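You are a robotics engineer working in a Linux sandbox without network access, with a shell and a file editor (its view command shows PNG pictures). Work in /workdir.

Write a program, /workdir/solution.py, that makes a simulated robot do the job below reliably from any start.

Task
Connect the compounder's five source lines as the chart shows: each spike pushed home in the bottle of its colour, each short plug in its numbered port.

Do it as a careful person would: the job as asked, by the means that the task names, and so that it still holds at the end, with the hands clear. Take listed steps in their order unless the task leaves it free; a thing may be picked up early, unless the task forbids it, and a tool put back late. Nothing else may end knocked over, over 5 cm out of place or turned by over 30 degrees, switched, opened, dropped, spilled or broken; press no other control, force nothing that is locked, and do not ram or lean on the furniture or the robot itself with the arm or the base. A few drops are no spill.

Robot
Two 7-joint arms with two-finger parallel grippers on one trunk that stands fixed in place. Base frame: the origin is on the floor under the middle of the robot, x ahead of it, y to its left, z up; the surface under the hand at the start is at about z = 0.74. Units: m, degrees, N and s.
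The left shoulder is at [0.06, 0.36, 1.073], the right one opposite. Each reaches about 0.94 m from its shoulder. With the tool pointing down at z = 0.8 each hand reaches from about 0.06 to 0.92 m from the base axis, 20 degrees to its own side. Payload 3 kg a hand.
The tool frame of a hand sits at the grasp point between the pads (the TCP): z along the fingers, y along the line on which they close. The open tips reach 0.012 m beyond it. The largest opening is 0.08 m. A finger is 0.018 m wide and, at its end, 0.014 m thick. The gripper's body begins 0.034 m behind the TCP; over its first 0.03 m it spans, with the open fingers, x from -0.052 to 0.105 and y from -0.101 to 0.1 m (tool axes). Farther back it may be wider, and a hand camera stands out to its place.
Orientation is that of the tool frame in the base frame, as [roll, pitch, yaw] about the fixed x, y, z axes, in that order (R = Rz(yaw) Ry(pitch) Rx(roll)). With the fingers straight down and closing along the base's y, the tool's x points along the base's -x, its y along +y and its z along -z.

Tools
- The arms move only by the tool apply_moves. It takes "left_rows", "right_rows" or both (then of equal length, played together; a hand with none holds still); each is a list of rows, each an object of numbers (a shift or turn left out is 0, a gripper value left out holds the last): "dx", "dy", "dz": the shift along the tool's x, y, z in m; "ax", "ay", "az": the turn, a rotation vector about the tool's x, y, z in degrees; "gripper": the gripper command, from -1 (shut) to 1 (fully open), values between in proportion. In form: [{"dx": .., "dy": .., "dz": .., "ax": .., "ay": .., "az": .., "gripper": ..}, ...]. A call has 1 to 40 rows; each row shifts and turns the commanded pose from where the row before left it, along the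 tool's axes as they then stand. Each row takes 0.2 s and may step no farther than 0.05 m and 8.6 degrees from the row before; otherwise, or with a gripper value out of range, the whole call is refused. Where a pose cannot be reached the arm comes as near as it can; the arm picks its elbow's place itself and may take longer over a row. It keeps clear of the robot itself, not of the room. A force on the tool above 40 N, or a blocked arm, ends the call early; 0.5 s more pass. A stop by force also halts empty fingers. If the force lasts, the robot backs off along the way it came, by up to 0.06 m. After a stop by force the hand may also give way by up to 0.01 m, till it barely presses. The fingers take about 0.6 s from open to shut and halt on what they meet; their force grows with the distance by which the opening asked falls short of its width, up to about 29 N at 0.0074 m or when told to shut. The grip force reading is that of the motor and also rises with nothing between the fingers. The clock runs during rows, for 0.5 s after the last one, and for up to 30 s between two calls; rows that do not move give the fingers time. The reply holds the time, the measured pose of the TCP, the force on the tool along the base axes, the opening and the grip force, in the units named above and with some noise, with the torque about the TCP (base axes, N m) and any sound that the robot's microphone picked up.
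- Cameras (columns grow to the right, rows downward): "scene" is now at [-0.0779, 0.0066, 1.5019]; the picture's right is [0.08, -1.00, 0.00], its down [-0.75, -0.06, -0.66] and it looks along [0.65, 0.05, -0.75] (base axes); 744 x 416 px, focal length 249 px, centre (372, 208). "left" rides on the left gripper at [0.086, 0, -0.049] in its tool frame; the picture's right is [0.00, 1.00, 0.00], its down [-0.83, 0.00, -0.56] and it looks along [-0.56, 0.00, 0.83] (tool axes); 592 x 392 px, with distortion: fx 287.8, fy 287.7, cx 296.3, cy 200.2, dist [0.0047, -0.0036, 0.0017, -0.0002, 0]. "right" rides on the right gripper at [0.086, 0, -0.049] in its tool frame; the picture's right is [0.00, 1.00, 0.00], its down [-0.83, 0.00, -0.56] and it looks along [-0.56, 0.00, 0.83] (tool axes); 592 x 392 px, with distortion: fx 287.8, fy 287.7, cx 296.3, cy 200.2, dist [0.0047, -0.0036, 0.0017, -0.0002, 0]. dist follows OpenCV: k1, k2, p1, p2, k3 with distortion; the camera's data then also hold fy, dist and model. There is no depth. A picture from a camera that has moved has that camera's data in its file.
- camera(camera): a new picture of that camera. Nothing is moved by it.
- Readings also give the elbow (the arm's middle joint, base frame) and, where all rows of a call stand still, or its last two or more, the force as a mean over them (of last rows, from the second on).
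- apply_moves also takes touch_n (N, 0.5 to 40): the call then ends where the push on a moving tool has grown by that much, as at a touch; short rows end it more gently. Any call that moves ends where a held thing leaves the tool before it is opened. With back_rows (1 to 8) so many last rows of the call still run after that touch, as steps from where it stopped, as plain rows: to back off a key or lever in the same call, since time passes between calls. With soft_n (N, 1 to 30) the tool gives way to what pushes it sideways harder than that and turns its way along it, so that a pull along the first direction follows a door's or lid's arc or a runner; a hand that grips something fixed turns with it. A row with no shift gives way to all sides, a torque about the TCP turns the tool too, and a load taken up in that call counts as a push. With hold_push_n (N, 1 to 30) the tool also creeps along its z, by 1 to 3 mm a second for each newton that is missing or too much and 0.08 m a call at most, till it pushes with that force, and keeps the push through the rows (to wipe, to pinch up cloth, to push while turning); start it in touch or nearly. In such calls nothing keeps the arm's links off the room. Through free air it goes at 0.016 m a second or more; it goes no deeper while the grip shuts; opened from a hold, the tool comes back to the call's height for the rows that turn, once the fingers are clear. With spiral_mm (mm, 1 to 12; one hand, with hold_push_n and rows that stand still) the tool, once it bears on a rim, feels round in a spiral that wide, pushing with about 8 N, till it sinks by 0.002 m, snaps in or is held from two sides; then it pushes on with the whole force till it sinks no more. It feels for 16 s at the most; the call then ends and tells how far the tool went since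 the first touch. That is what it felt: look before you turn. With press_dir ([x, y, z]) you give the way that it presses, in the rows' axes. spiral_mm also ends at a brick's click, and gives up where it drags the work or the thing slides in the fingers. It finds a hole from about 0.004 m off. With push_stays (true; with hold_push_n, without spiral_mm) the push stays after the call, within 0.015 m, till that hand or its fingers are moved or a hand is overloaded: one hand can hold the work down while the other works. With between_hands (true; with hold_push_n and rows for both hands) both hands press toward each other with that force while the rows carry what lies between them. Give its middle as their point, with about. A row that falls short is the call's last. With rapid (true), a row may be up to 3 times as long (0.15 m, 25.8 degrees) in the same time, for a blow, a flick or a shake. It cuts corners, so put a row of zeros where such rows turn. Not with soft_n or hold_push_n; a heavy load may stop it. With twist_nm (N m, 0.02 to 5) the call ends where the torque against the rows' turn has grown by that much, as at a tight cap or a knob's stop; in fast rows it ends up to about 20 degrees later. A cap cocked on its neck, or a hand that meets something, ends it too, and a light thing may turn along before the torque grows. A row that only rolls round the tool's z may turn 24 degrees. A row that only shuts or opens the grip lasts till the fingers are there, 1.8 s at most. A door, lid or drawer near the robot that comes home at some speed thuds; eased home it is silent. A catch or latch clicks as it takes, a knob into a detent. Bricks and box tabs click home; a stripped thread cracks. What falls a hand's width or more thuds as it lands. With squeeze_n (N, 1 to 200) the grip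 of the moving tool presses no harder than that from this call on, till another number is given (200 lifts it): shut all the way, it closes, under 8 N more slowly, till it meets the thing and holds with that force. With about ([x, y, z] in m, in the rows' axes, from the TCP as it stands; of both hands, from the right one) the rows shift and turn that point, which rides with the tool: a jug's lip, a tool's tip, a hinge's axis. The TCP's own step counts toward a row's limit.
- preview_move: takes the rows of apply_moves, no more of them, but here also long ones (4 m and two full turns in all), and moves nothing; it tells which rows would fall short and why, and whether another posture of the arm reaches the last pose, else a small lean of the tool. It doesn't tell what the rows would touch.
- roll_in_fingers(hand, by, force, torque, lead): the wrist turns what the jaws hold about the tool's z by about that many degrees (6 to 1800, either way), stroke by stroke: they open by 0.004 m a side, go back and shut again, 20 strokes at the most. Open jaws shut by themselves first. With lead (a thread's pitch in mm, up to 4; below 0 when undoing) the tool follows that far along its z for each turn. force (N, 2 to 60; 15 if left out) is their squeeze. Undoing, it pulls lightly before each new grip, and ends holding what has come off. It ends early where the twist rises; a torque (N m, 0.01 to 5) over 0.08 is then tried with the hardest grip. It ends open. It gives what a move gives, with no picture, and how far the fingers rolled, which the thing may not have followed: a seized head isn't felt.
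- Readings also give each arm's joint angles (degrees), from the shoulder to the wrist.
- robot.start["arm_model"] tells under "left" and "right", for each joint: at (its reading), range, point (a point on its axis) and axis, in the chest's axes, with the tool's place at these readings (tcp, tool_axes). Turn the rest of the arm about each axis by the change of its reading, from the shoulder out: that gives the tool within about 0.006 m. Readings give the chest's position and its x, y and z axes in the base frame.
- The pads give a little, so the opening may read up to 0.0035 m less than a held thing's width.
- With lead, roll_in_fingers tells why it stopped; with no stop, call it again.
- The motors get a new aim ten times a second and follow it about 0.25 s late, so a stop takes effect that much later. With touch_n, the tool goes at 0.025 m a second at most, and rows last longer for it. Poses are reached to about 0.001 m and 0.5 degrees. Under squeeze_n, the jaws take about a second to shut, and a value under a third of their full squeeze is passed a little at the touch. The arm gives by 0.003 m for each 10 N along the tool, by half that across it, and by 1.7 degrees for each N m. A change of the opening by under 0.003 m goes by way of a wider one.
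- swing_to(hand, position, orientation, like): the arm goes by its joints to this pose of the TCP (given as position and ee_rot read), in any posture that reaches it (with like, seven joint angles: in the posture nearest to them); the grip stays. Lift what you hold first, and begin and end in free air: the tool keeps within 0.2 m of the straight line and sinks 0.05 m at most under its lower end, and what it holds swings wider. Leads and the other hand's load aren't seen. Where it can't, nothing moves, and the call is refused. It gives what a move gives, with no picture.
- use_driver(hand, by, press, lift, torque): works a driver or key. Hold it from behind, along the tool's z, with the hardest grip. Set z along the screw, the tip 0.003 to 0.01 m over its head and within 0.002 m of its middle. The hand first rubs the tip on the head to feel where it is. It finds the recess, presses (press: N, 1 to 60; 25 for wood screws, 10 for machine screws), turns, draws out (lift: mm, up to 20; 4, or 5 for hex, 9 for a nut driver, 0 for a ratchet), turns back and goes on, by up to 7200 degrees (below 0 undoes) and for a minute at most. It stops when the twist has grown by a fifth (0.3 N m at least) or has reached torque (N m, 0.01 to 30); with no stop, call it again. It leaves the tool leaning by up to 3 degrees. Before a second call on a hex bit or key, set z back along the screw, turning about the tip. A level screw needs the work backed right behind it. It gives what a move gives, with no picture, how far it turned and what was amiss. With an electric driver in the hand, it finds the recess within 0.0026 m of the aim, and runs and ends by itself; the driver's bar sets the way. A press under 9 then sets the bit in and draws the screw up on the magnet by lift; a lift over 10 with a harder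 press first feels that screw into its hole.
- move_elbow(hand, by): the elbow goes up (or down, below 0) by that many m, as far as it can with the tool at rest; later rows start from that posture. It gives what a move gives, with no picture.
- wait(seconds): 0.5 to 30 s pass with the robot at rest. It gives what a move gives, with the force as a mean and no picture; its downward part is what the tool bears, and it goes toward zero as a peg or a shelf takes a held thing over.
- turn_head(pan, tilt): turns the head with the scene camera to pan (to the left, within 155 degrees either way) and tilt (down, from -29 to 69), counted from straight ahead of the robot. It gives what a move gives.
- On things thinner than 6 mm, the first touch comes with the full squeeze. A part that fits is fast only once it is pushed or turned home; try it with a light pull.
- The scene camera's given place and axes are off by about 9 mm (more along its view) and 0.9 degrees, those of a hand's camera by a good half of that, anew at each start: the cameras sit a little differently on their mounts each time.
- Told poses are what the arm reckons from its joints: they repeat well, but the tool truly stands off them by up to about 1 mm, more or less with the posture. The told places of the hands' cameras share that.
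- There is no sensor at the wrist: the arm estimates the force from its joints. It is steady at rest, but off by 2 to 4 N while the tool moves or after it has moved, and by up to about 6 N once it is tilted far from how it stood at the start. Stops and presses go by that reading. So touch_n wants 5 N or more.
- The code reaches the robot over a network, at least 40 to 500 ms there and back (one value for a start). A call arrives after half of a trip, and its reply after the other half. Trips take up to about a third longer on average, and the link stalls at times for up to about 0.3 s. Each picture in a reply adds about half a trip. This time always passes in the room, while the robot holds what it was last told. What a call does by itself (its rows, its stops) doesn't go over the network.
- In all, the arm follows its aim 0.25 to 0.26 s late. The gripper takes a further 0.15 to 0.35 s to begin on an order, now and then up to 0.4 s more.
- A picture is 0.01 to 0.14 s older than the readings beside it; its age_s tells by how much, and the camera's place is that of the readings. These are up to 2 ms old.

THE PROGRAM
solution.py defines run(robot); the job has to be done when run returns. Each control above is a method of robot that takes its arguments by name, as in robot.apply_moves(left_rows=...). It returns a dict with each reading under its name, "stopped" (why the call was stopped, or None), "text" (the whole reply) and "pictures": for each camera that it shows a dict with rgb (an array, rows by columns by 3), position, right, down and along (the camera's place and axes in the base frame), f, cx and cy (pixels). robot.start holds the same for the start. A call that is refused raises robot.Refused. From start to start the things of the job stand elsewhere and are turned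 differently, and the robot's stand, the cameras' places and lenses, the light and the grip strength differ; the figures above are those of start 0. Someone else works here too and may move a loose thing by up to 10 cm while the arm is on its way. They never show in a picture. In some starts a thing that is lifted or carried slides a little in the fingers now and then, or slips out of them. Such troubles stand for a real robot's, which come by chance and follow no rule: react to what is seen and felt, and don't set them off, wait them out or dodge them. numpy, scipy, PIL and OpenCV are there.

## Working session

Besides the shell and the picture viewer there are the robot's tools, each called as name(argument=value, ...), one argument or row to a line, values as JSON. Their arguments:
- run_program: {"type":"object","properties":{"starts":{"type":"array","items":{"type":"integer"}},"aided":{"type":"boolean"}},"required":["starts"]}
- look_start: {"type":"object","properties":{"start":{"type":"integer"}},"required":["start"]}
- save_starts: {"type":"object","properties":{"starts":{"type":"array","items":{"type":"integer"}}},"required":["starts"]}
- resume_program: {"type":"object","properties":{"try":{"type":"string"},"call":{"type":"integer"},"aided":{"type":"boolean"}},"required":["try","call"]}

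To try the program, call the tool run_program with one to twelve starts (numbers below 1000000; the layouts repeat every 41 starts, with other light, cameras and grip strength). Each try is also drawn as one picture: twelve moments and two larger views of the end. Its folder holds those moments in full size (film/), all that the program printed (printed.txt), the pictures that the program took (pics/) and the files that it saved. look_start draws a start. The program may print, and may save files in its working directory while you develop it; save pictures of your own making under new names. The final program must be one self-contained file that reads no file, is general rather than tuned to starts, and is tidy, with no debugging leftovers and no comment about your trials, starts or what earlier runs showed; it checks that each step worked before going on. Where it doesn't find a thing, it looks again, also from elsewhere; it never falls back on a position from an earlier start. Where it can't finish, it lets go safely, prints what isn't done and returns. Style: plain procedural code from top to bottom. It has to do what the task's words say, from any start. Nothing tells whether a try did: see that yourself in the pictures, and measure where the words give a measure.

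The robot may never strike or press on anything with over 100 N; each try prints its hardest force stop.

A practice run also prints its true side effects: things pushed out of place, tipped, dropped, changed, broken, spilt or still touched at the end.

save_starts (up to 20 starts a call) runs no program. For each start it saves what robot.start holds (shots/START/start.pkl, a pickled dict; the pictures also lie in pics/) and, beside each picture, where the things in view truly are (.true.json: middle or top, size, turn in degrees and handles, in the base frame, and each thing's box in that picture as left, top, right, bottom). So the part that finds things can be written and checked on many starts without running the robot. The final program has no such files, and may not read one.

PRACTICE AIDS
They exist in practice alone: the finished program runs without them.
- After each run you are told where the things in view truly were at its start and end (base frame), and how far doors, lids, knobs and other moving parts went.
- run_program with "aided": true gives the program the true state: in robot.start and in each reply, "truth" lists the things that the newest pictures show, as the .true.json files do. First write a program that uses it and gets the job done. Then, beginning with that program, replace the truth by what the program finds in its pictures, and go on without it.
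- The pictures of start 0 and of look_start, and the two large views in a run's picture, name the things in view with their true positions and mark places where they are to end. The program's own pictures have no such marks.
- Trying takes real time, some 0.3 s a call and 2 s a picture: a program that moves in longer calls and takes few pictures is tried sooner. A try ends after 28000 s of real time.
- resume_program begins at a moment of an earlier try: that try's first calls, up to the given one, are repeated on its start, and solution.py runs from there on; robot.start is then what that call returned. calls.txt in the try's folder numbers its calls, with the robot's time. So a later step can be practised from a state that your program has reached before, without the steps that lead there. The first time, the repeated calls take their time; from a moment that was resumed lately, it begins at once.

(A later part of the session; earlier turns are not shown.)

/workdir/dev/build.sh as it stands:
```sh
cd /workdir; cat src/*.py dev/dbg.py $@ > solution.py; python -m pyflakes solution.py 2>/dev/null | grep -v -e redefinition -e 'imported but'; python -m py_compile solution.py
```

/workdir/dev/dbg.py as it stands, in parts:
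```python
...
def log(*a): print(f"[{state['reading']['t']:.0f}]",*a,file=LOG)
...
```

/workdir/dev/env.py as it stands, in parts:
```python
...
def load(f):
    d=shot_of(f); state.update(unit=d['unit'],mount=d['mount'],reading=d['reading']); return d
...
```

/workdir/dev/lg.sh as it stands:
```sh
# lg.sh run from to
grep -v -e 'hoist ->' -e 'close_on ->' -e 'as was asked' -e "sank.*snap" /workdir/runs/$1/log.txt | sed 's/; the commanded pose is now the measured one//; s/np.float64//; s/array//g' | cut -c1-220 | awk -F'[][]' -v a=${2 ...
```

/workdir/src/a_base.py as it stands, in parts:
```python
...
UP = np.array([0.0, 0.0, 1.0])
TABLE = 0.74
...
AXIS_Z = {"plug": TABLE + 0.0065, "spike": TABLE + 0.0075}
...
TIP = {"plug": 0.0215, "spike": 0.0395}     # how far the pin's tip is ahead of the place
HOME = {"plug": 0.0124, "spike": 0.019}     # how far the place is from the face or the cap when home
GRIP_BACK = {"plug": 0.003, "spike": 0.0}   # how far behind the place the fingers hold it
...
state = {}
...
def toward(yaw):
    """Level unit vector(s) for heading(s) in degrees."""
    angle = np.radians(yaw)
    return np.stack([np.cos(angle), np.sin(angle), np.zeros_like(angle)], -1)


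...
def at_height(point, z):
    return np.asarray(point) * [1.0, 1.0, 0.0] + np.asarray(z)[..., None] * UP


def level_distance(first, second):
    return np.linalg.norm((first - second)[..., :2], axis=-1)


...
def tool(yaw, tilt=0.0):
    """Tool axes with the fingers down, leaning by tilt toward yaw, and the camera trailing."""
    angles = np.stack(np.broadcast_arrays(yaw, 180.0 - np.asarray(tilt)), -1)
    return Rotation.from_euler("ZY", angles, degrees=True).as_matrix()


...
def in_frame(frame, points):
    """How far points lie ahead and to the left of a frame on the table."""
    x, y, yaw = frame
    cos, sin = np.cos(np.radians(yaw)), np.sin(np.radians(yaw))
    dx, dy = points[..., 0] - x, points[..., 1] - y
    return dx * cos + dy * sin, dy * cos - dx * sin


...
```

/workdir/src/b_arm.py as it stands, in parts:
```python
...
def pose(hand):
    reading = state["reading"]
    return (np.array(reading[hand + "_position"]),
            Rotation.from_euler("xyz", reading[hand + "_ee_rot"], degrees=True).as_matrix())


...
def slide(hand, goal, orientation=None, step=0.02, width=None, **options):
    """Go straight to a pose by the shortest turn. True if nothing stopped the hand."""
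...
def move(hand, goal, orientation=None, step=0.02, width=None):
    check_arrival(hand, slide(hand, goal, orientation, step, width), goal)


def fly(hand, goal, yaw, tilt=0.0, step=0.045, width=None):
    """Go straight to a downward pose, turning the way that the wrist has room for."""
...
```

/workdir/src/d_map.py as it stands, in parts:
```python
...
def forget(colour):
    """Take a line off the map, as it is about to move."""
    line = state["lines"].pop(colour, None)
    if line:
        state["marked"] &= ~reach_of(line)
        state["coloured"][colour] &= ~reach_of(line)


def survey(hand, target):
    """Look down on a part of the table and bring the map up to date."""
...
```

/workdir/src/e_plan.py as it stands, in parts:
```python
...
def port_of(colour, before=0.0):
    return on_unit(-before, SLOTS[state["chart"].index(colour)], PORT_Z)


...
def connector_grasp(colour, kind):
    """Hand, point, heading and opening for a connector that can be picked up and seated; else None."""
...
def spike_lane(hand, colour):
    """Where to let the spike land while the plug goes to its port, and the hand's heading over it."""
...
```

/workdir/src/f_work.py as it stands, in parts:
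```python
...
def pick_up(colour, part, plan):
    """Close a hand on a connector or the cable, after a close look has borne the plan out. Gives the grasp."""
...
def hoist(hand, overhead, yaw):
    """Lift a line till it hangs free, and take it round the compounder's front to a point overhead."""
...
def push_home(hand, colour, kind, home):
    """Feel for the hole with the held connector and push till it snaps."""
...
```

View /workdir/v/a.png

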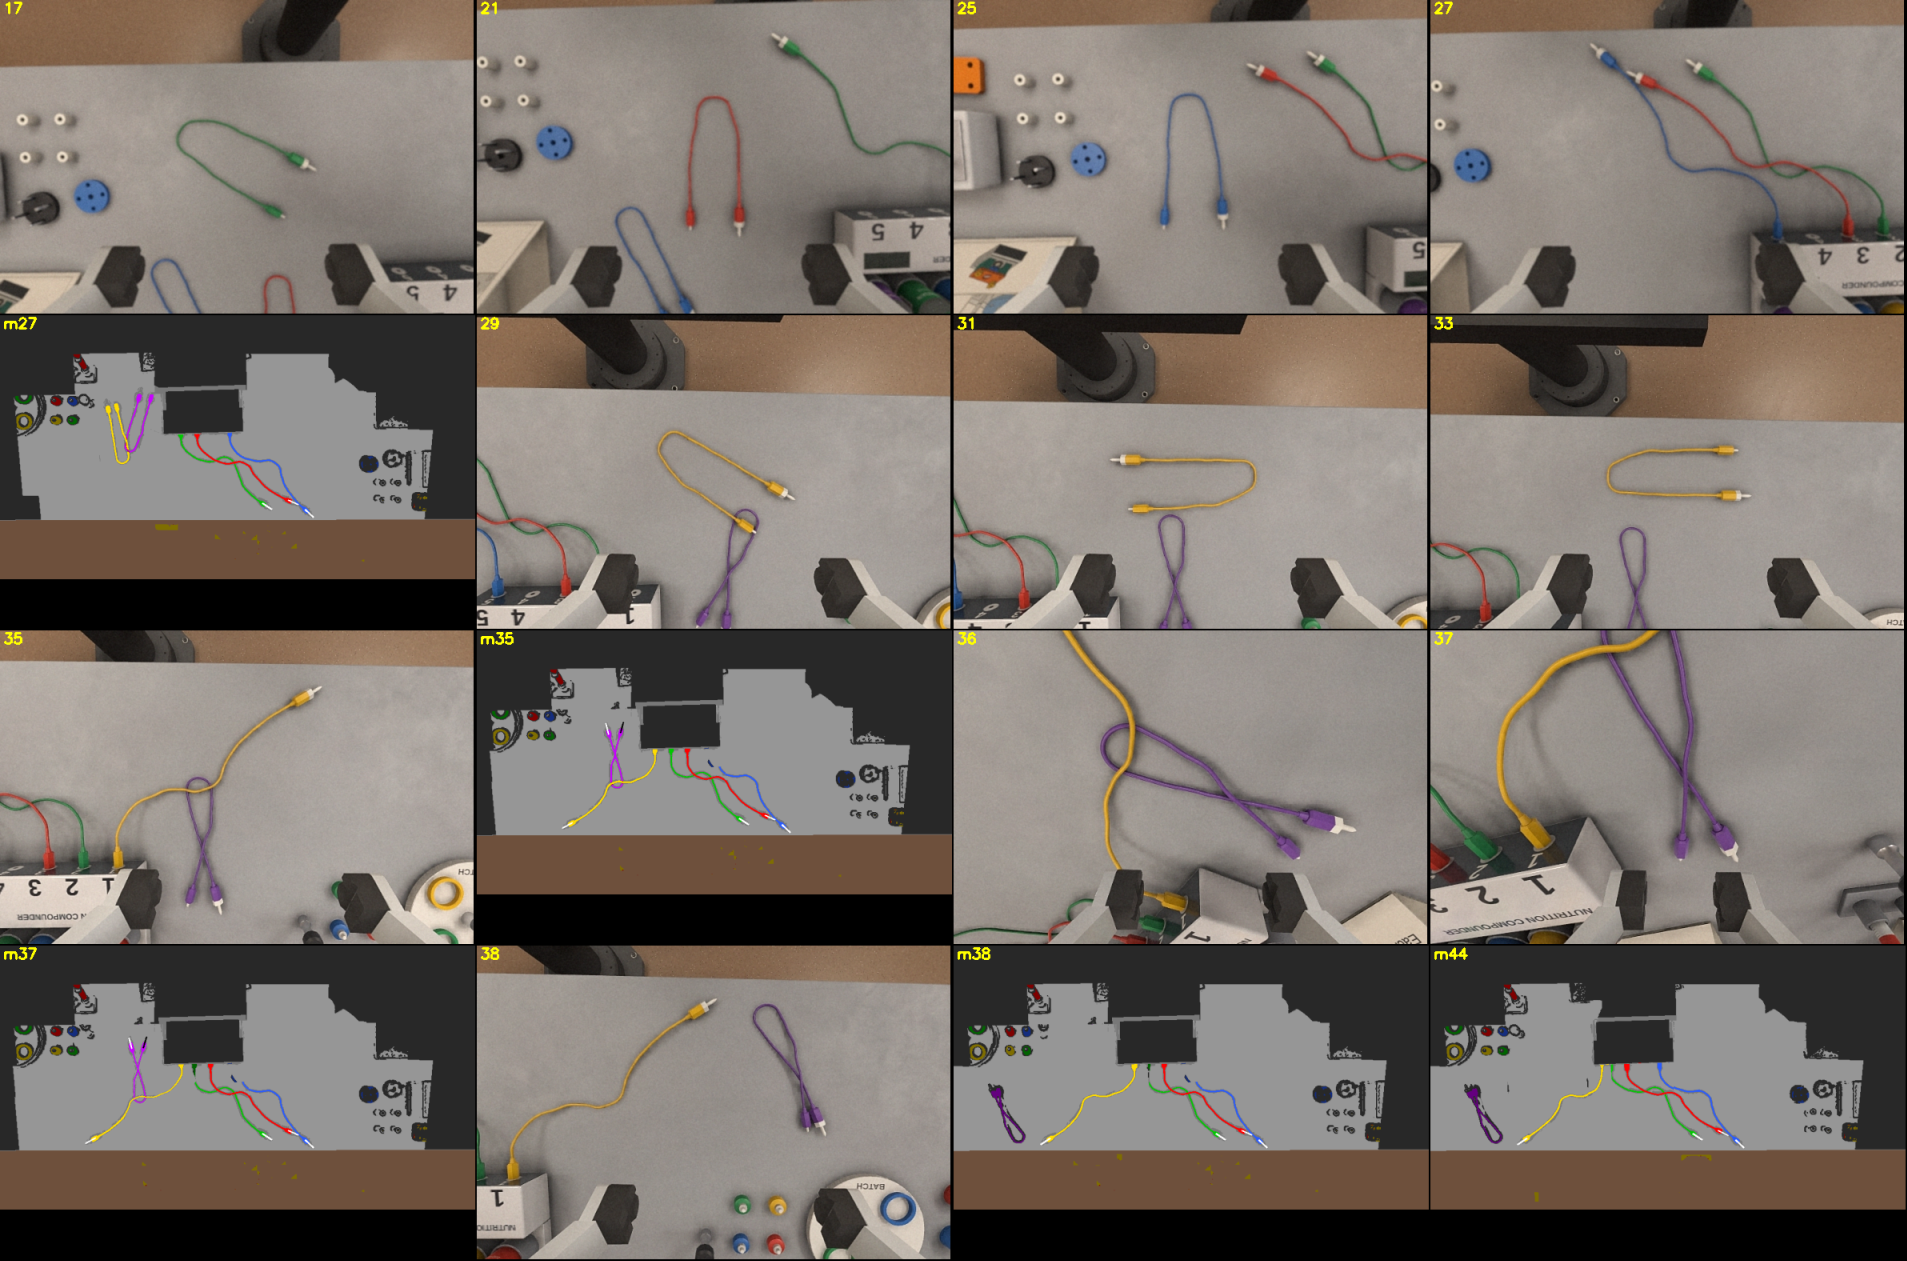

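```bash
cd /workdir && python - <<'E'
import pickle,glob,numpy as np
np.set_printoptions(precision=0,suppress=True,linewidth=200)
for f in sorted(glob.glob('runs/018_start5/s*.pkl'))[1:]:
    d=pickle.load(open(f,'rb')); h=d['shot']['camera']; r=d['reading']
    print(f[-7:-4],h[0],np.array(r[h+'_position'])*100,np.array(r[h+'_joint angles']),np.array(r[h+'_elbow'])*100)
E
cat > dev/e13.py <<'E'
def where(colour,tag,ref):
    for cam in ('scene',state['hand']):
        t=[t for t in state['robot'].camera(camera=cam)['truth'] if t['name']==colour+' line spike']
        if t: log('    spike',tag,np.array(t[0]['centre']),'in lane frame',np.round(in_frame(ref,np.array(t[0]['centre'])),3),t[0].get('yaw'),t[0].get('tilt')); return
    log('    spike',tag,'unseen')
def seat_plug(colour):
    hand, _, _, _ = pick_up(colour, "plug", lambda: connector_grasp(colour, "plug"))
    above_axis = (pose(hand)[0][2] - AXIS_Z["plug"]) * UP
    forget(colour)
    yaw = state["unit"][2]
    def before_port(distance):
        return port_of(colour, distance + GRIP_BACK["plug"]) + above_axis
    overhead, lane_yaw = spike_lane(hand, colour)
    hoist(hand, overhead, lane_yaw); ref=(*(overhead-0.06*toward(lane_yaw))[:2],lane_yaw); log(colour,'lane',lane_yaw-yaw,level_distance(overhead,port_of(colour)))
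    for i in range(3): where(colour,'hang',ref)
    move(hand, overhead - 0.09 * UP); where(colour,'down',ref)
    a,b=pose(hand)[0],before_port(0.05) + 0.05 * UP
    for s in (1/3,2/3,1):
        fly(hand, a+s*(b-a), lane_yaw+s*(yaw-lane_yaw), step=0.025); where(colour,f'sweep{s:.1f}',ref)
    move(hand, before_port(0.042), tool(yaw))
    slide(hand, before_port(TIP["plug"] + 0.0045), tool(yaw), step=0.004, touch_n=10.0)
    push_home(hand, colour, "plug", before_port(HOME["plug"]))
    slide(hand, pose(hand)[0] + 0.05 * UP)
    survey(hand, at_height(0.75 * overhead + 0.25 * port_of(colour), TABLE)); where(colour,'end',ref)
def open_ends():
    return [(c,'plug') for c in state['chart'] if (c,'plug') not in state['seated']] if len(state['seated'])<3 else []
E
sh dev/build.sh dev/e13.py
```

```text
002 l [53. -3. 95.] [ 24.  18.  17. 117. -11.  42.  36.] [ 21.  27. 135.]
003 l [59. -1. 89.] [ 13.  28.  23. 114. -14.  31. -10.] [ 26.  28. 131.]
004 l [57. -4. 86.] [ 47.  30. -10. 119. -27.  11.  52.] [ 23.  20. 131.]
005 l [58. -8. 89.] [ 50.  33.  -9. 101.  -8.  43.  76.] [ 23.  18. 129.]
006 l [55. -4. 95.] [ 47.  17.  -8. 123. -24.  20.  49.] [ 18.  25. 135.]
007 l [ 70.  26. 105.] [ 13.  47. -10.  49.  10. 114.   6.] [ 34.  31. 123.]
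008 l [ 40.  17. 105.] [ 27.  -8.  -3. 129.  11.  87.  20.] [  9.  35. 140.]
009 r [54. -3. 95.] [ 11.  14.  24. 122. -14.  43.  57.] [ 20. -30. 136.]
010 r [60. -1. 89.] [ 24.  29.  12. 107. -22.  46. 103.] [ 26. -25. 131.]
011 r [57. -4. 86.] [ 27.  24.   5. 123. -54.  23.  92.] [ 24. -26. 133.]
012 r [57. -8. 89.] [ -4.  22.  32. 126. -24.  27.  18.] [ 25. -33. 134.]
013 r [55. -4. 95.] [ 18.  12.  17. 127. -43.  31.  83.] [ 19. -29. 137.]
014 r [ 70. -36. 106.] [ -8.  43.  13.  55.  -7. 112.   4.] [ 33. -38. 125.]
015 r [ 40. -27. 105.] [ -7. -14.  18. 134.   8.  89.   6.] [  6. -34. 140.]
016 l [64. 24. 87.] [ 21.  25. -10. 117.   6.  38.  43.] [ 26.  30. 132.]
017 l [ 52. -10. 105.] [27. 37. 19. 68.  9. 98. 43.] [ 27.  22. 128.]
018 r [ 50. -29.  87.] [ 10.   6.  -2. 147.  -0.  27. -81.] [ 17. -34. 138.]
019 r [ 52. -30. 105.] [  5.   5.   1. 113.   3.  92.   6.] [ 17. -35. 138.]
020 r [ 41. -36.  87.] [  33.  -10.  -37.  166.  -16.   23. -173.] [ 10. -39. 140.]
021 r [ 51. -17. 105.] [-14.  10.  35. 108.   5.  91.  21.] [ 19. -34. 137.]
022 r [ 64. -40.  86.] [-27.  25.  23. 121. -16.  37. -19.] [ 25. -42. 133.]
023 r [ 45.   8. 105.] [-89. -39. 114.  88.  46. 104.  21.] [ 13. -14. 130.]
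024 l [51.  9. 87.] [ 26.  16.   5. 132.  -3.  32. -27.] [ 20.  28. 136.]
025 l [ 48.  21. 105.] [ 12.   2.   3. 117.   7.  90.  14.] [ 15.  34. 139.]
026 l [51. 12. 86.] [ 22.  14.   6. 136.  -2.  30. -60.] [ 20.  29. 136.]
027 l [ 44. -24. 105.] [ 39.  55.  27.  41.   4. 104.  59.] [ 27.  14. 120.]
028 r [ 56. -49.  87.] [-59.  21.  43. 133. -26.  35.  64.] [ 20. -48. 135.]
029 r [ 49. -52. 105.] [-59.   4.  43. 115. -10.  91. -12.] [ 15. -40. 138.]
030 r [ 57. -50.  86.] [-57.  21.  39. 132. -23.  34. -32.] [ 20. -48. 134.]
031 r [ 51. -37. 105.] [-104.  -22.   95.  114.   16.   95.  -17.] [ 17. -26. 136.]
032 l [ 33. -33.  87.] [ 50.  51.  26.  77. -23.  57. -30.] [ 22.  11. 122.]
033 r [33. 17. 86.] [-56. -56. 111. 113.  62.  61. -84.] [ -3.  -9. 123.]
```

run_program(
  starts=[2,10,18,1],
  aided=true,
)

```text
start 2: the program ran to its end; ended at 363 s after 204 calls; force stops 1, the hardest at 40 N; side effects: none; picture: runs/019_start2/film.png
truly, at the start (base frame, m): red source line middle [0.776, -0.177, 0.743]; red line spike middle [0.906, -0.156, 0.747], turned -91.0 degrees; red line plug middle [0.903, -0.2, 0.746], turned -91.0 degrees; yellow source line middle [0.63, 0.45, 0.744]; yellow line spike middle [0.756, 0.493, 0.747], turned -79.0 degrees; yellow line plug middle [0.755, 0.46, 0.746], turned -76.0 degrees; blue source line middle [0.736, -0.353, 0.743]; blue line spike middle [0.844, -0.279, 0.747], turned -65.0 degrees; blue line plug middle [0.86, -0.32, 0.746], turned -65.0 degrees; green source line middle [0.626, -0.128, 0.743]; green line spike middle [0.745, -0.071, 0.747], turned -74.0 degrees; green line plug middle [0.754, -0.114, 0.746], turned -74.0 degrees; purple source line middle [0.671, 0.385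, 0.744]; purple line spike middle [0.799, 0.372, 0.747], turned -105.0 degrees; purple line plug middle [0.789, 0.329, 0.746], turned -105.0 degrees; potassium bottle middle [0.776, 0.247, 0.814], turned -88.0 degrees
truly, at the end (base frame, m): red source line middle [0.52, 0.002, 0.747]; red line spike middle [0.354, -0.12, 0.747], turned 128.0 degrees; yellow source line middle [0.63, 0.45, 0.744]; yellow line spike middle [0.756, 0.493, 0.747], turned -79.0 degrees; blue source line middle [0.522, -0.104, 0.747]; blue line spike middle [0.34, -0.187, 0.747], turned 110.0 degrees; green source line middle [0.498, 0.263, 0.749]; green line spike middle [0.356, 0.178, 0.747], turned -37.0 degrees; purple source line middle [0.671, 0.385, 0.744]; purple line spike middle [0.799, 0.372, 0.747], turned -105.0 degrees; pump roller middle [0.403, -0.6, 0.75], turned 90.0 degrees; rotor guard middle [0.388, -0.745, 0.745], turned -93.0 degrees; pump roller middle [0.403, -0.538, 0.75], turned 90.0 degrees; pump roller middle [0.465, -0.6, 0.75], turned 90.0 degrees; pump drive middle [0.515, -0.74, 0.811], turned -90.0 degrees; pump roller middle [0.465, -0.538, 0.75], turned 90.0 degrees
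Trying again: the fingers did not close on the green cable.

start 10: the program ran to its end; ended at 338 s after 219 calls; force stops 3, the hardest at 40 N; side effects: none; picture: runs/019_start10/film.png
truly, at the start (base frame, m): red source line middle [0.52, -0.262, 0.744]; red line spike middle [0.649, -0.273, 0.747], turned -106.0 degrees; red line plug middle [0.639, -0.316, 0.746], turned -105.0 degrees; yellow source line middle [0.704, 0.325, 0.743]; yellow line spike middle [0.834, 0.333, 0.747], turned -94.0 degrees; yellow line plug middle [0.829, 0.289, 0.746], turned -94.0 degrees; blue source line middle [0.685, -0.349, 0.743]; blue line spike middle [0.788, -0.268, 0.747], turned -62.0 degrees; blue line plug middle [0.807, -0.308, 0.746], turned -62.0 degrees; green source line middle [0.598, -0.237, 0.743]; green line spike middle [0.712, -0.173, 0.747], turned -71.0 degrees; green line plug middle [0.725, -0.216, 0.746], turned -70.0 degrees; purple source line middle [0.587, 0.274, 0.743]; purple line spike middle [0.717, 0.293, 0.747], turned -91.0 degrees; purple line plug middle [0.714, 0.249, 0.746], turned -91.0 degrees; potassium bottle middle [0.689, 0.14, 0.814], turned -96.0 degrees
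truly, at the end (base frame, m): red source line middle [0.4, -0.088, 0.747]; red line spike middle [0.259, -0.263, 0.747], turned 148.0 degrees; red line plug middle [0.544, 0.041, 0.772], turned -96.0 degrees; yellow source line middle [0.428, 0.238, 0.758]; yellow line spike middle [0.292, 0.351, 0.748], turned 42.0 degrees; yellow line plug middle [0.557, 0.154, 0.772], turned 84.0 degrees; blue source line middle [0.407, -0.191, 0.747]; blue line spike middle [0.266, -0.345, 0.747], turned 147.0 degrees; blue line plug middle [0.532, -0.072, 0.772], turned -96.0 degrees; green source line middle [0.589, -0.237, 0.743]; green line spike middle [0.698, -0.18, 0.747], turned -82.0 degrees; green line plug middle [0.721, -0.217, 0.746], turned -68.0 degrees; purple source line middle [0.582, 0.271, 0.743]; purple line spike middle [0.715, 0.293, 0.747], turned -95.0 degrees; purple line plug middle [0.704, 0.25, 0.746], turned -81.0 degrees; pump roller middle [0.303, -0.638, 0.75], turned 90.0 degrees
Trying again: the fingers did not close on the red cable.
Trying again: the fingers did not close on the green cable.
Trying again: the fingers did not close on the purple cable.

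start 18: the program ran to its end; ended at 304 s after 190 calls; force stops 0; side effects: none; picture: runs/019_start18/film.png
truly, at the start (base frame, m): red source line middle [0.71, -0.127, 0.743]; red line spike middle [0.812, -0.04, 0.747], turned -83.0 degrees; red line plug middle [0.815, -0.084, 0.746], turned -83.0 degrees; yellow source line middle [0.582, 0.432, 0.743]; yellow line spike middle [0.72, 0.453, 0.747], turned -88.0 degrees; yellow line plug middle [0.7, 0.41, 0.746], turned -82.0 degrees; blue source line middle [0.626, -0.254, 0.743]; blue line spike middle [0.757, -0.248, 0.747], turned -97.0 degrees; blue line plug middle [0.749, -0.291, 0.746], turned -97.0 degrees; green source line middle [0.603, -0.159, 0.743]; green line spike middle [0.715, -0.091, 0.747], turned -68.0 degrees; green line plug middle [0.729, -0.132, 0.746], turned -68.0 degrees; purple source line middle [0.639, 0.34, 0.743]; purple line spike middle [0.769, 0.367, 0.747], turned -83.0 degrees; purple line plug middle [0.766, 0.322, 0.746], turned -88.0 degrees; potassium bottle middle [0.725, 0.233, 0.814], turned -100.0 degrees
truly, at the end (base frame, m): red source line middle [0.411, 0.12, 0.75]; red line spike middle [0.352, -0.062, 0.747], turned 13.0 degrees; red line plug middle [0.574, 0.144, 0.771], turned 80.0 degrees; yellow source line middle [0.45, 0.153, 0.747]; yellow line spike middle [0.286, 0.022, 0.747], turned 139.0 degrees; yellow line plug middle [0.594, 0.256, 0.772], turned -100.0 degrees; blue source line middle [0.626, -0.254, 0.743]; blue line spike middle [0.757, -0.248, 0.747], turned -97.0 degrees; blue line plug middle [0.749, -0.291, 0.746], turned -97.0 degrees; green source line middle [0.471, 0.357, 0.748];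 green line spike middle [0.334, 0.529, 0.747], turned -137.0 degrees; green line plug middle [0.584, 0.2, 0.771], turned 79.0 degrees; purple source line middle [0.639, 0.34, 0.743]; purple line spike middle [0.769, 0.367, 0.747], turned -83.0 degrees; purple line plug middle [0.766, 0.322, 0.746], turned -88.0 degrees; pump drive middle [0.415, -0.74, 0.811], turned -90.0 degrees

start 1: the program ran to its end; ended at 393 s after 219 calls; force stops 0; side effects: none; picture: runs/019_start1/film.png
truly, at the start (base frame, m): red source line middle [0.511, -0.294, 0.743]; red line spike middle [0.642, -0.31, 0.747], turned -107.0 degrees; red line plug middle [0.627, -0.351, 0.746], turned -107.0 degrees; yellow source line middle [0.668, 0.277, 0.743]; yellow line spike middle [0.796, 0.305, 0.747], turned -88.0 degrees; yellow line plug middle [0.795, 0.261, 0.746], turned -88.0 degrees; blue source line middle [0.697, -0.281, 0.743]; blue line spike middle [0.814, -0.335, 0.747], turned -125.0 degrees; blue line plug middle [0.79, -0.371, 0.746], turned -125.0 degrees; green source line middle [0.624, -0.199, 0.744]; green line spike middle [0.755, -0.22, 0.747], turned -109.0 degrees; green line plug middle [0.735, -0.26, 0.747], turned -108.0 degrees; purple source line middle [0.523, 0.17, 0.743]; purple line spike middle [0.652, 0.196, 0.747], turned -89.0 degrees; purple line plug middle [0.65, 0.152, 0.746], turned -89.0 degrees; potassium bottle middle [0.722, 0.088, 0.814], turned -92.0 degrees
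truly, at the end (base frame, m): red source line middle [0.449, -0.142, 0.747]; red line spike middle [0.283, -0.269, 0.747], turned 136.0 degrees; red line plug middle [0.587, -0.022, 0.772], turned -91.0 degrees; yellow source line middle [0.668, 0.277, 0.743]; yellow line spike middle [0.796, 0.305, 0.747], turned -88.0 degrees; yellow line plug middle [0.795, 0.261, 0.746], turned -88.0 degrees; blue source line middle [0.474, -0.278, 0.749]; blue line spike middle [0.356, -0.46, 0.747], turned 151.0 degrees; blue line plug middle [0.584, -0.136, 0.772], turned -91.0 degrees; green source line middle [0.618, -0.183, 0.743]; green line spike middle [0.755, -0.22, 0.747], turned -109.0 degrees; green line plug middle [0.719, -0.236, 0.746], turned -120.0 degrees; purple source line middle [0.413, -0.005, 0.747]; purple line spike middle [0.354, 0.19, 0.747], turned 6.0 degrees; purple line plug middle [0.585, -0.079, 0.772], turned -92.0 degrees; pump roller middle [0.303, -0.688, 0.75], turned 90.0 degrees
Trying again: the yellow plug cannot be taken where it lies now.
Trying again: the yellow plug cannot be taken where it lies now.
Trying again: the green cable cannot be taken where it lies now.
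Trying again: the yellow plug cannot be taken where it lies now.
Trying again: the fingers did not close on the green cable.
```

```bash
cd /workdir; for s in 2 10 18 1; do echo == $s; grep -A8 -e ' lane ' runs/019_start$s/log.txt | grep -e ' lane ' | sed 's/in lane frame//' | grep -v spike_lane | cut -c1-130; done
```

```text
== 2
[153] red lane 50.463641963917546 0.2960693772947296
[153]     spike hang [ 0.381 -0.11   0.807]  [-0.002  0.038] 138.0 7
[153]     spike hang [ 0.385 -0.115  0.806]  [-0.003  0.032] 139.0 6
[153]     spike hang [ 0.388 -0.119  0.806]  [-0.005  0.027] 140.0 5
[156]     spike down [ 0.397 -0.14   0.764]  [-0.016  0.007] 141.0 23
[158]     spike sweep0.3 [ 0.382 -0.127  0.748]  [-0.015  0.027] 151.0 80
[161]     spike sweep0.7 [ 0.382 -0.132  0.748]  [-0.018  0.024] -38.0 90
[163]     spike sweep1.0 [ 0.372 -0.126  0.748]  [-0.02   0.035] 146.0 90
[178]     spike end [ 0.354 -0.12   0.747]  [-0.026  0.053] 128.0 90
[239] blue lane 45.04609724470945 0.26890669411143997
[239]     spike hang [ 0.382 -0.181  0.812]  [-0.004  0.038] 127.0 6
[239]     spike hang [ 0.386 -0.186  0.811]  [-0.005  0.031] 128.0 5
[239]     spike hang [ 0.389 -0.191  0.811]  [-0.006  0.026] 129.0 4
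[242]     spike down [ 0.395 -0.212  0.765]  [-0.017  0.007] 131.0 18
[245]     spike sweep0.3 [ 0.381 -0.197  0.749]  [-0.016  0.027] 143.0 75
[247]     spike sweep0.7 [ 0.367 -0.204  0.748]  [-0.031  0.033] -47.0 90
[250]     spike sweep1.0 [ 0.363 -0.2    0.747]  [-0.031  0.038] 134.0 90
[264]     spike end [ 0.346 -0.19   0.747]  [-0.035  0.058] 112.0 90
[331] green lane -13.820786385746832 0.18480346130439057
[331]     spike hang [0.393 0.239 0.809]  [-0.021  0.007] -100.0 5
[331]     spike hang [0.395 0.235 0.808]  [-0.018  0.003] -99.0 5
[331]     spike hang [0.396 0.232 0.808]  [-0.016  0.001] -99.0 5
[334]     spike down [0.392 0.234 0.765]  [-0.021  0.002] -99.0 19
[336]     spike sweep0.3 [0.389 0.211 0.749]  [-0.019 -0.022] -76.0 73
[339]     spike sweep0.7 [0.356 0.191 0.748]  [-0.047 -0.048] -71.0 90
[341]     spike sweep1.0 [0.352 0.194 0.747]  [-0.051 -0.046] 106.0 90
[355]     spike end [0.356 0.178 0.747]  [-0.044 -0.061] -37.0 90
== 10
[122] yellow lane -39.89559628727728 0.23772086703428033
[122]     spike hang [0.344 0.35  0.808]  [0.001 0.004] -128.0 3
[122]     spike hang [0.342 0.349 0.808]  [0.001 0.002] -128.0 3
[122]     spike hang [0.341 0.349 0.808]  [-0.     0.001] -128.0 3
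[124]     spike down [0.325 0.358 0.765]  [-0.018 -0.004] -131.0 12
[125]     spike sweep0.3 [0.318 0.343 0.749]  [-0.012 -0.019] -93.0 72
[127]     spike sweep0.7 [0.286 0.346 0.747]  [-0.036 -0.04 ] 42.0 90
[129]     spike sweep1.0 [0.29  0.35  0.748]  [-0.036 -0.035] 42.0 90
[141]     spike end [0.292 0.351 0.748]  [-0.035 -0.033] 42.0 90
[187] red lane 65.90481810642004 0.3002831668561306
[187]     spike hang [ 0.357 -0.263  0.805]  [-0.001 -0.02 ] 147.0 5
[187]     spike hang [ 0.355 -0.262  0.805]  [-0.001 -0.018] 147.0 5
[187]     spike hang [ 0.353 -0.261  0.805]  [-0.001 -0.016] 146.0 4
[189]     spike down [ 0.335 -0.27   0.764]  [-0.018 -0.005] 143.0 25
[191]     spike sweep0.3 [ 0.336 -0.268  0.757]  [-0.016 -0.005] 115.0 51
[194]     spike sweep0.7 [ 0.26  -0.28   0.747]  [-0.065  0.055] 144.0 90
[196]     spike sweep1.0 [ 0.259 -0.266  0.747]  [-0.053  0.063] 147.0 90
[209]     spike end [ 0.259 -0.263  0.747]  [-0.051  0.064] 148.0 90
[312] blue lane 66.28845995140642 0.2789035091752928
[312]     spike hang [ 0.289 -0.324  0.814]  [-0.005  0.056] 140.0 11
[312]     spike hang [ 0.291 -0.326  0.814]  [-0.006  0.053] 140.0 11
[312]     spike hang [ 0.293 -0.328  0.813]  [-0.006  0.051] 140.0 10
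[314]     spike down [ 0.315 -0.356  0.764]  [-0.019  0.018] 147.0 25
[316]     spike sweep0.3 [ 0.299 -0.346  0.749]  [-0.019  0.036] 173.0 76
[318]     spike sweep0.7 [ 0.289 -0.354  0.748]  [-0.031  0.041] -30.0 90
[320]     spike sweep1.0 [ 0.274 -0.345  0.747]  [-0.03   0.059] 154.0 90
[332]     spike end [ 0.266 -0.345  0.747]  [-0.035  0.066] 147.0 90
== 18
[83] yellow lane 58.430879312850166 0.29974518664095845
[83]     spike hang [0.289 0.116 0.828]  [0.044 0.107] 117.0 22
[83]     spike hang [0.291 0.11  0.825]  [0.041 0.102] 119.0 21
[83]     spike hang [0.293 0.104 0.823]  [0.037 0.096] 120.0 20
[85]     spike down [0.317 0.012 0.764]  [-0.015  0.017] 128.0 26
[87]     spike sweep0.3 [0.311 0.015 0.748]  [-0.017  0.024] 141.0 85
[90]     spike sweep0.7 [0.312 0.009 0.747]  [-0.021  0.019] -34.0 90
[92]     spike sweep1.0 [0.295 0.021 0.747]  [-0.023  0.04 ] 148.0 90
[108]     spike end [0.286 0.022 0.747]  [-0.028  0.047] 140.0 90
[177] red lane 62.194991000928674 0.29064169245709864
[177]     spike hang [ 0.343 -0.122  0.818]  [-0.009 -0.011] -62.0 26
[177]     spike hang [ 0.342 -0.121  0.817]  [-0.009 -0.01 ] -62.0 26
[177]     spike hang [ 0.34  -0.12   0.817]  [-0.009 -0.007] -62.0 26
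[179]     spike down [ 0.321 -0.115  0.758]  [-0.017  0.011] -60.0 47
[197]     spike end [ 0.352 -0.062  0.747]  [0.044 0.019] 13.0 90
[273] green lane -55.176317121271836 0.3042468712129125
[273]     spike hang [0.414 0.478 0.808]  [ 0.035 -0.014] -170.0 5
[273]     spike hang [0.414 0.48  0.808]  [ 0.034 -0.013] -170.0 5
[273]     spike hang [0.413 0.482 0.808]  [ 0.031 -0.013] -170.0 4
[275]     spike down [0.41  0.508 0.762]  [ 0.006 -0.005] -161.0 32
[277]     spike sweep0.3 [0.401 0.508 0.748]  [ 0.003 -0.013] -152.0 87
[279]     spike sweep0.7 [0.401 0.518 0.747]  [-0.006 -0.009] 7.0 90
[281]     spike sweep1.0 [0.4   0.514 0.747]  [-0.003 -0.012] 3.0 90
[300]     spike end [0.334 0.529 0.747]  [-0.044 -0.065] -137.0 90
== 1
[110] red lane 51.09806380393044 0.3004922458573669
[110]     spike hang [ 0.291 -0.267  0.812]  [-0.025  0.043] 132.0 8
[110]     spike hang [ 0.298 -0.269  0.81 ]  [-0.022  0.037] 132.0 6
[110]     spike hang [ 0.304 -0.271  0.81 ]  [-0.019  0.031] 132.0 5
[113]     spike down [ 0.319 -0.285  0.764]  [-0.02  0.01] 135.0 21
[115]     spike sweep0.3 [ 0.303 -0.278  0.749]  [-0.025  0.027] 166.0 75
[118]     spike sweep0.7 [ 0.3   -0.281  0.748]  [-0.03   0.027] -44.0 90
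[120]     spike sweep1.0 [ 0.29  -0.272  0.748]  [-0.029  0.041] 143.0 90
[134]     spike end [ 0.283 -0.269  0.747]  [-0.031  0.048] 136.0 90
[236] purple lane -48.56438547982351 0.3014213568463692
[236]     spike hang [0.346 0.171 0.8  ]  [ 0.011 -0.001] 27.0 5
[236]     spike hang [0.345 0.174 0.8  ]  [ 0.008 -0.   ] 27.0 4
[236]     spike hang [0.344 0.177 0.8  ]  [0.005 0.001] 27.0 4
[239]     spike down [0.334 0.188 0.763]  [-0.01   0.001] 24.0 27
[241]     spike sweep0.3 [0.344 0.192 0.749]  [-0.007  0.011] 25.0 74
[244]     spike sweep0.7 [0.345 0.191 0.747]  [-0.005  0.011] 3.0 90
[246]     spike sweep1.0 [0.353 0.191 0.747]  [-0.     0.017] 4.0 90
[262]     spike end [0.354 0.19  0.747]  [0.001 0.017] 6.0 90
[363] blue lane 91.76944396445016 0.27511232446429634
[363]     spike hang [ 0.549 -0.47   0.814]  [-0.002  0.007] 159.0 4
[363]     spike hang [ 0.549 -0.47   0.814]  [-0.002  0.007] 159.0 4
[363]     spike hang [ 0.549 -0.47   0.814]  [-0.002  0.007] 159.0 4
[366]     spike down [ 0.55  -0.48   0.764]  [-0.012  0.006] 160.0 22
[368]     spike sweep0.3 [ 0.551 -0.478  0.763]  [-0.01   0.005] 139.0 27
[371]     spike sweep0.7 [ 0.366 -0.468  0.748]  [0.002 0.19 ] 149.0 90
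[373]     spike sweep1.0 [ 0.357 -0.461  0.748]  [0.009 0.199] 151.0 90
[387]     spike end [ 0.356 -0.46   0.747]  [0.01 0.2 ] 151.0 90
```

```bash
cd /workdir && for s in 2 10 1; do echo == $s; sh dev/lg.sh 019_start$s 55 | grep -B3 -e FAIL -e '!' | cut -c1-230; done
```

```text
== 2
(14) (15) [62] shift_line green plug
(16) [73]    grasp right [ 0.5389 -0.1564] 105 0.022 
[83]    ! row 1 (right hand): the force on the tool passed its limit at 40 N (the readings are from  [] [ 0.5387 -0.1571  0.753 ] [1.0, 0.0, -1.4]
[83]   FAIL in close_on Setback the fingers did not close on the green cable [ 0.5387 -0.1571  0.753 ] [  7.   32.5  13.1 130.  -21.1  19.3 -67.1] 0.016
== 10
(19) [141]     spike end [0.292 0.351 0.748] in lane frame [-0.035 -0.033] 42.0 90
[141] shift_line red plug
(20) [152]    grasp right [ 0.4295 -0.25  ] 90 0.022 
[161]    ! row 1 (right hand): the force on the tool passed its limit at 40 N (the readings are from  [] [ 0.4299 -0.2494  0.753 ] [0.4, 0.9, 1.0]
[161]   FAIL in close_on Setback the fingers did not close on the red cable [ 0.4299 -0.2494  0.753 ] [ 16.1  21.1   0.3 155.1  -1.5   4.  -72.2] 0.015
--
(23) [209]     spike end [ 0.259 -0.263  0.747] in lane frame [-0.051  0.064] 148.0 90
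[209] shift_line green plug
(24) [215]    grasp right [ 0.513  -0.2723] 300 0.022 
[223]    ! row 1 (right hand): the force on the tool passed its limit at 40 N (the readings are from  [] [ 0.5125 -0.2732  0.7529] [1.4, 1.0, 1.0]
[223]   FAIL in close_on Setback the fingers did not close on the green cable [ 0.5125 -0.2732  0.7529] [ -1.1  26.9   8.7 141.3 -17.8  12.8  84. ] 0.0165
--
[227] look_for green plug
(25) [229] shift_line purple plug
(26) [240]    grasp left [0.4953 0.2799] 255 0.022 
[248]    ! row 1 (left hand): the force on the tool passed its limit at 40 N (the readings are from a [] [0.4958 0.2804 0.7521] [0.2, 0.0, -1.1]
[248]   FAIL in close_on Setback the fingers did not close on the purple cable [0.4958 0.2804 0.7521] [  15.7   25.3   -3.6  144.9    8.6   10.  -101.3] 0.0059
== 1
(20) [147] tidy_up yellow
[150] look_for yellow plug
(21) [152] shift_line green plug
(22) [165]   FAIL in shift_line Setback the green cable cannot be taken where it lies now [ 0.5358 -0.1831  0.865 ] [  0.5  14.3  19.1 135.9  -9.4  31.   12.5] 0.0549
--
[271] look_for yellow plug
(29) [273] shift_line green plug
(30) [284]    grasp right [ 0.5367 -0.1867] 15 0.056 
[295]   FAIL in close_on Setback the fingers did not close on the green cable [ 0.537  -0.1865  0.753 ] [  5.3  31.2  11.7 132.6 -19.1  17.6  18.5] 0.0069
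```

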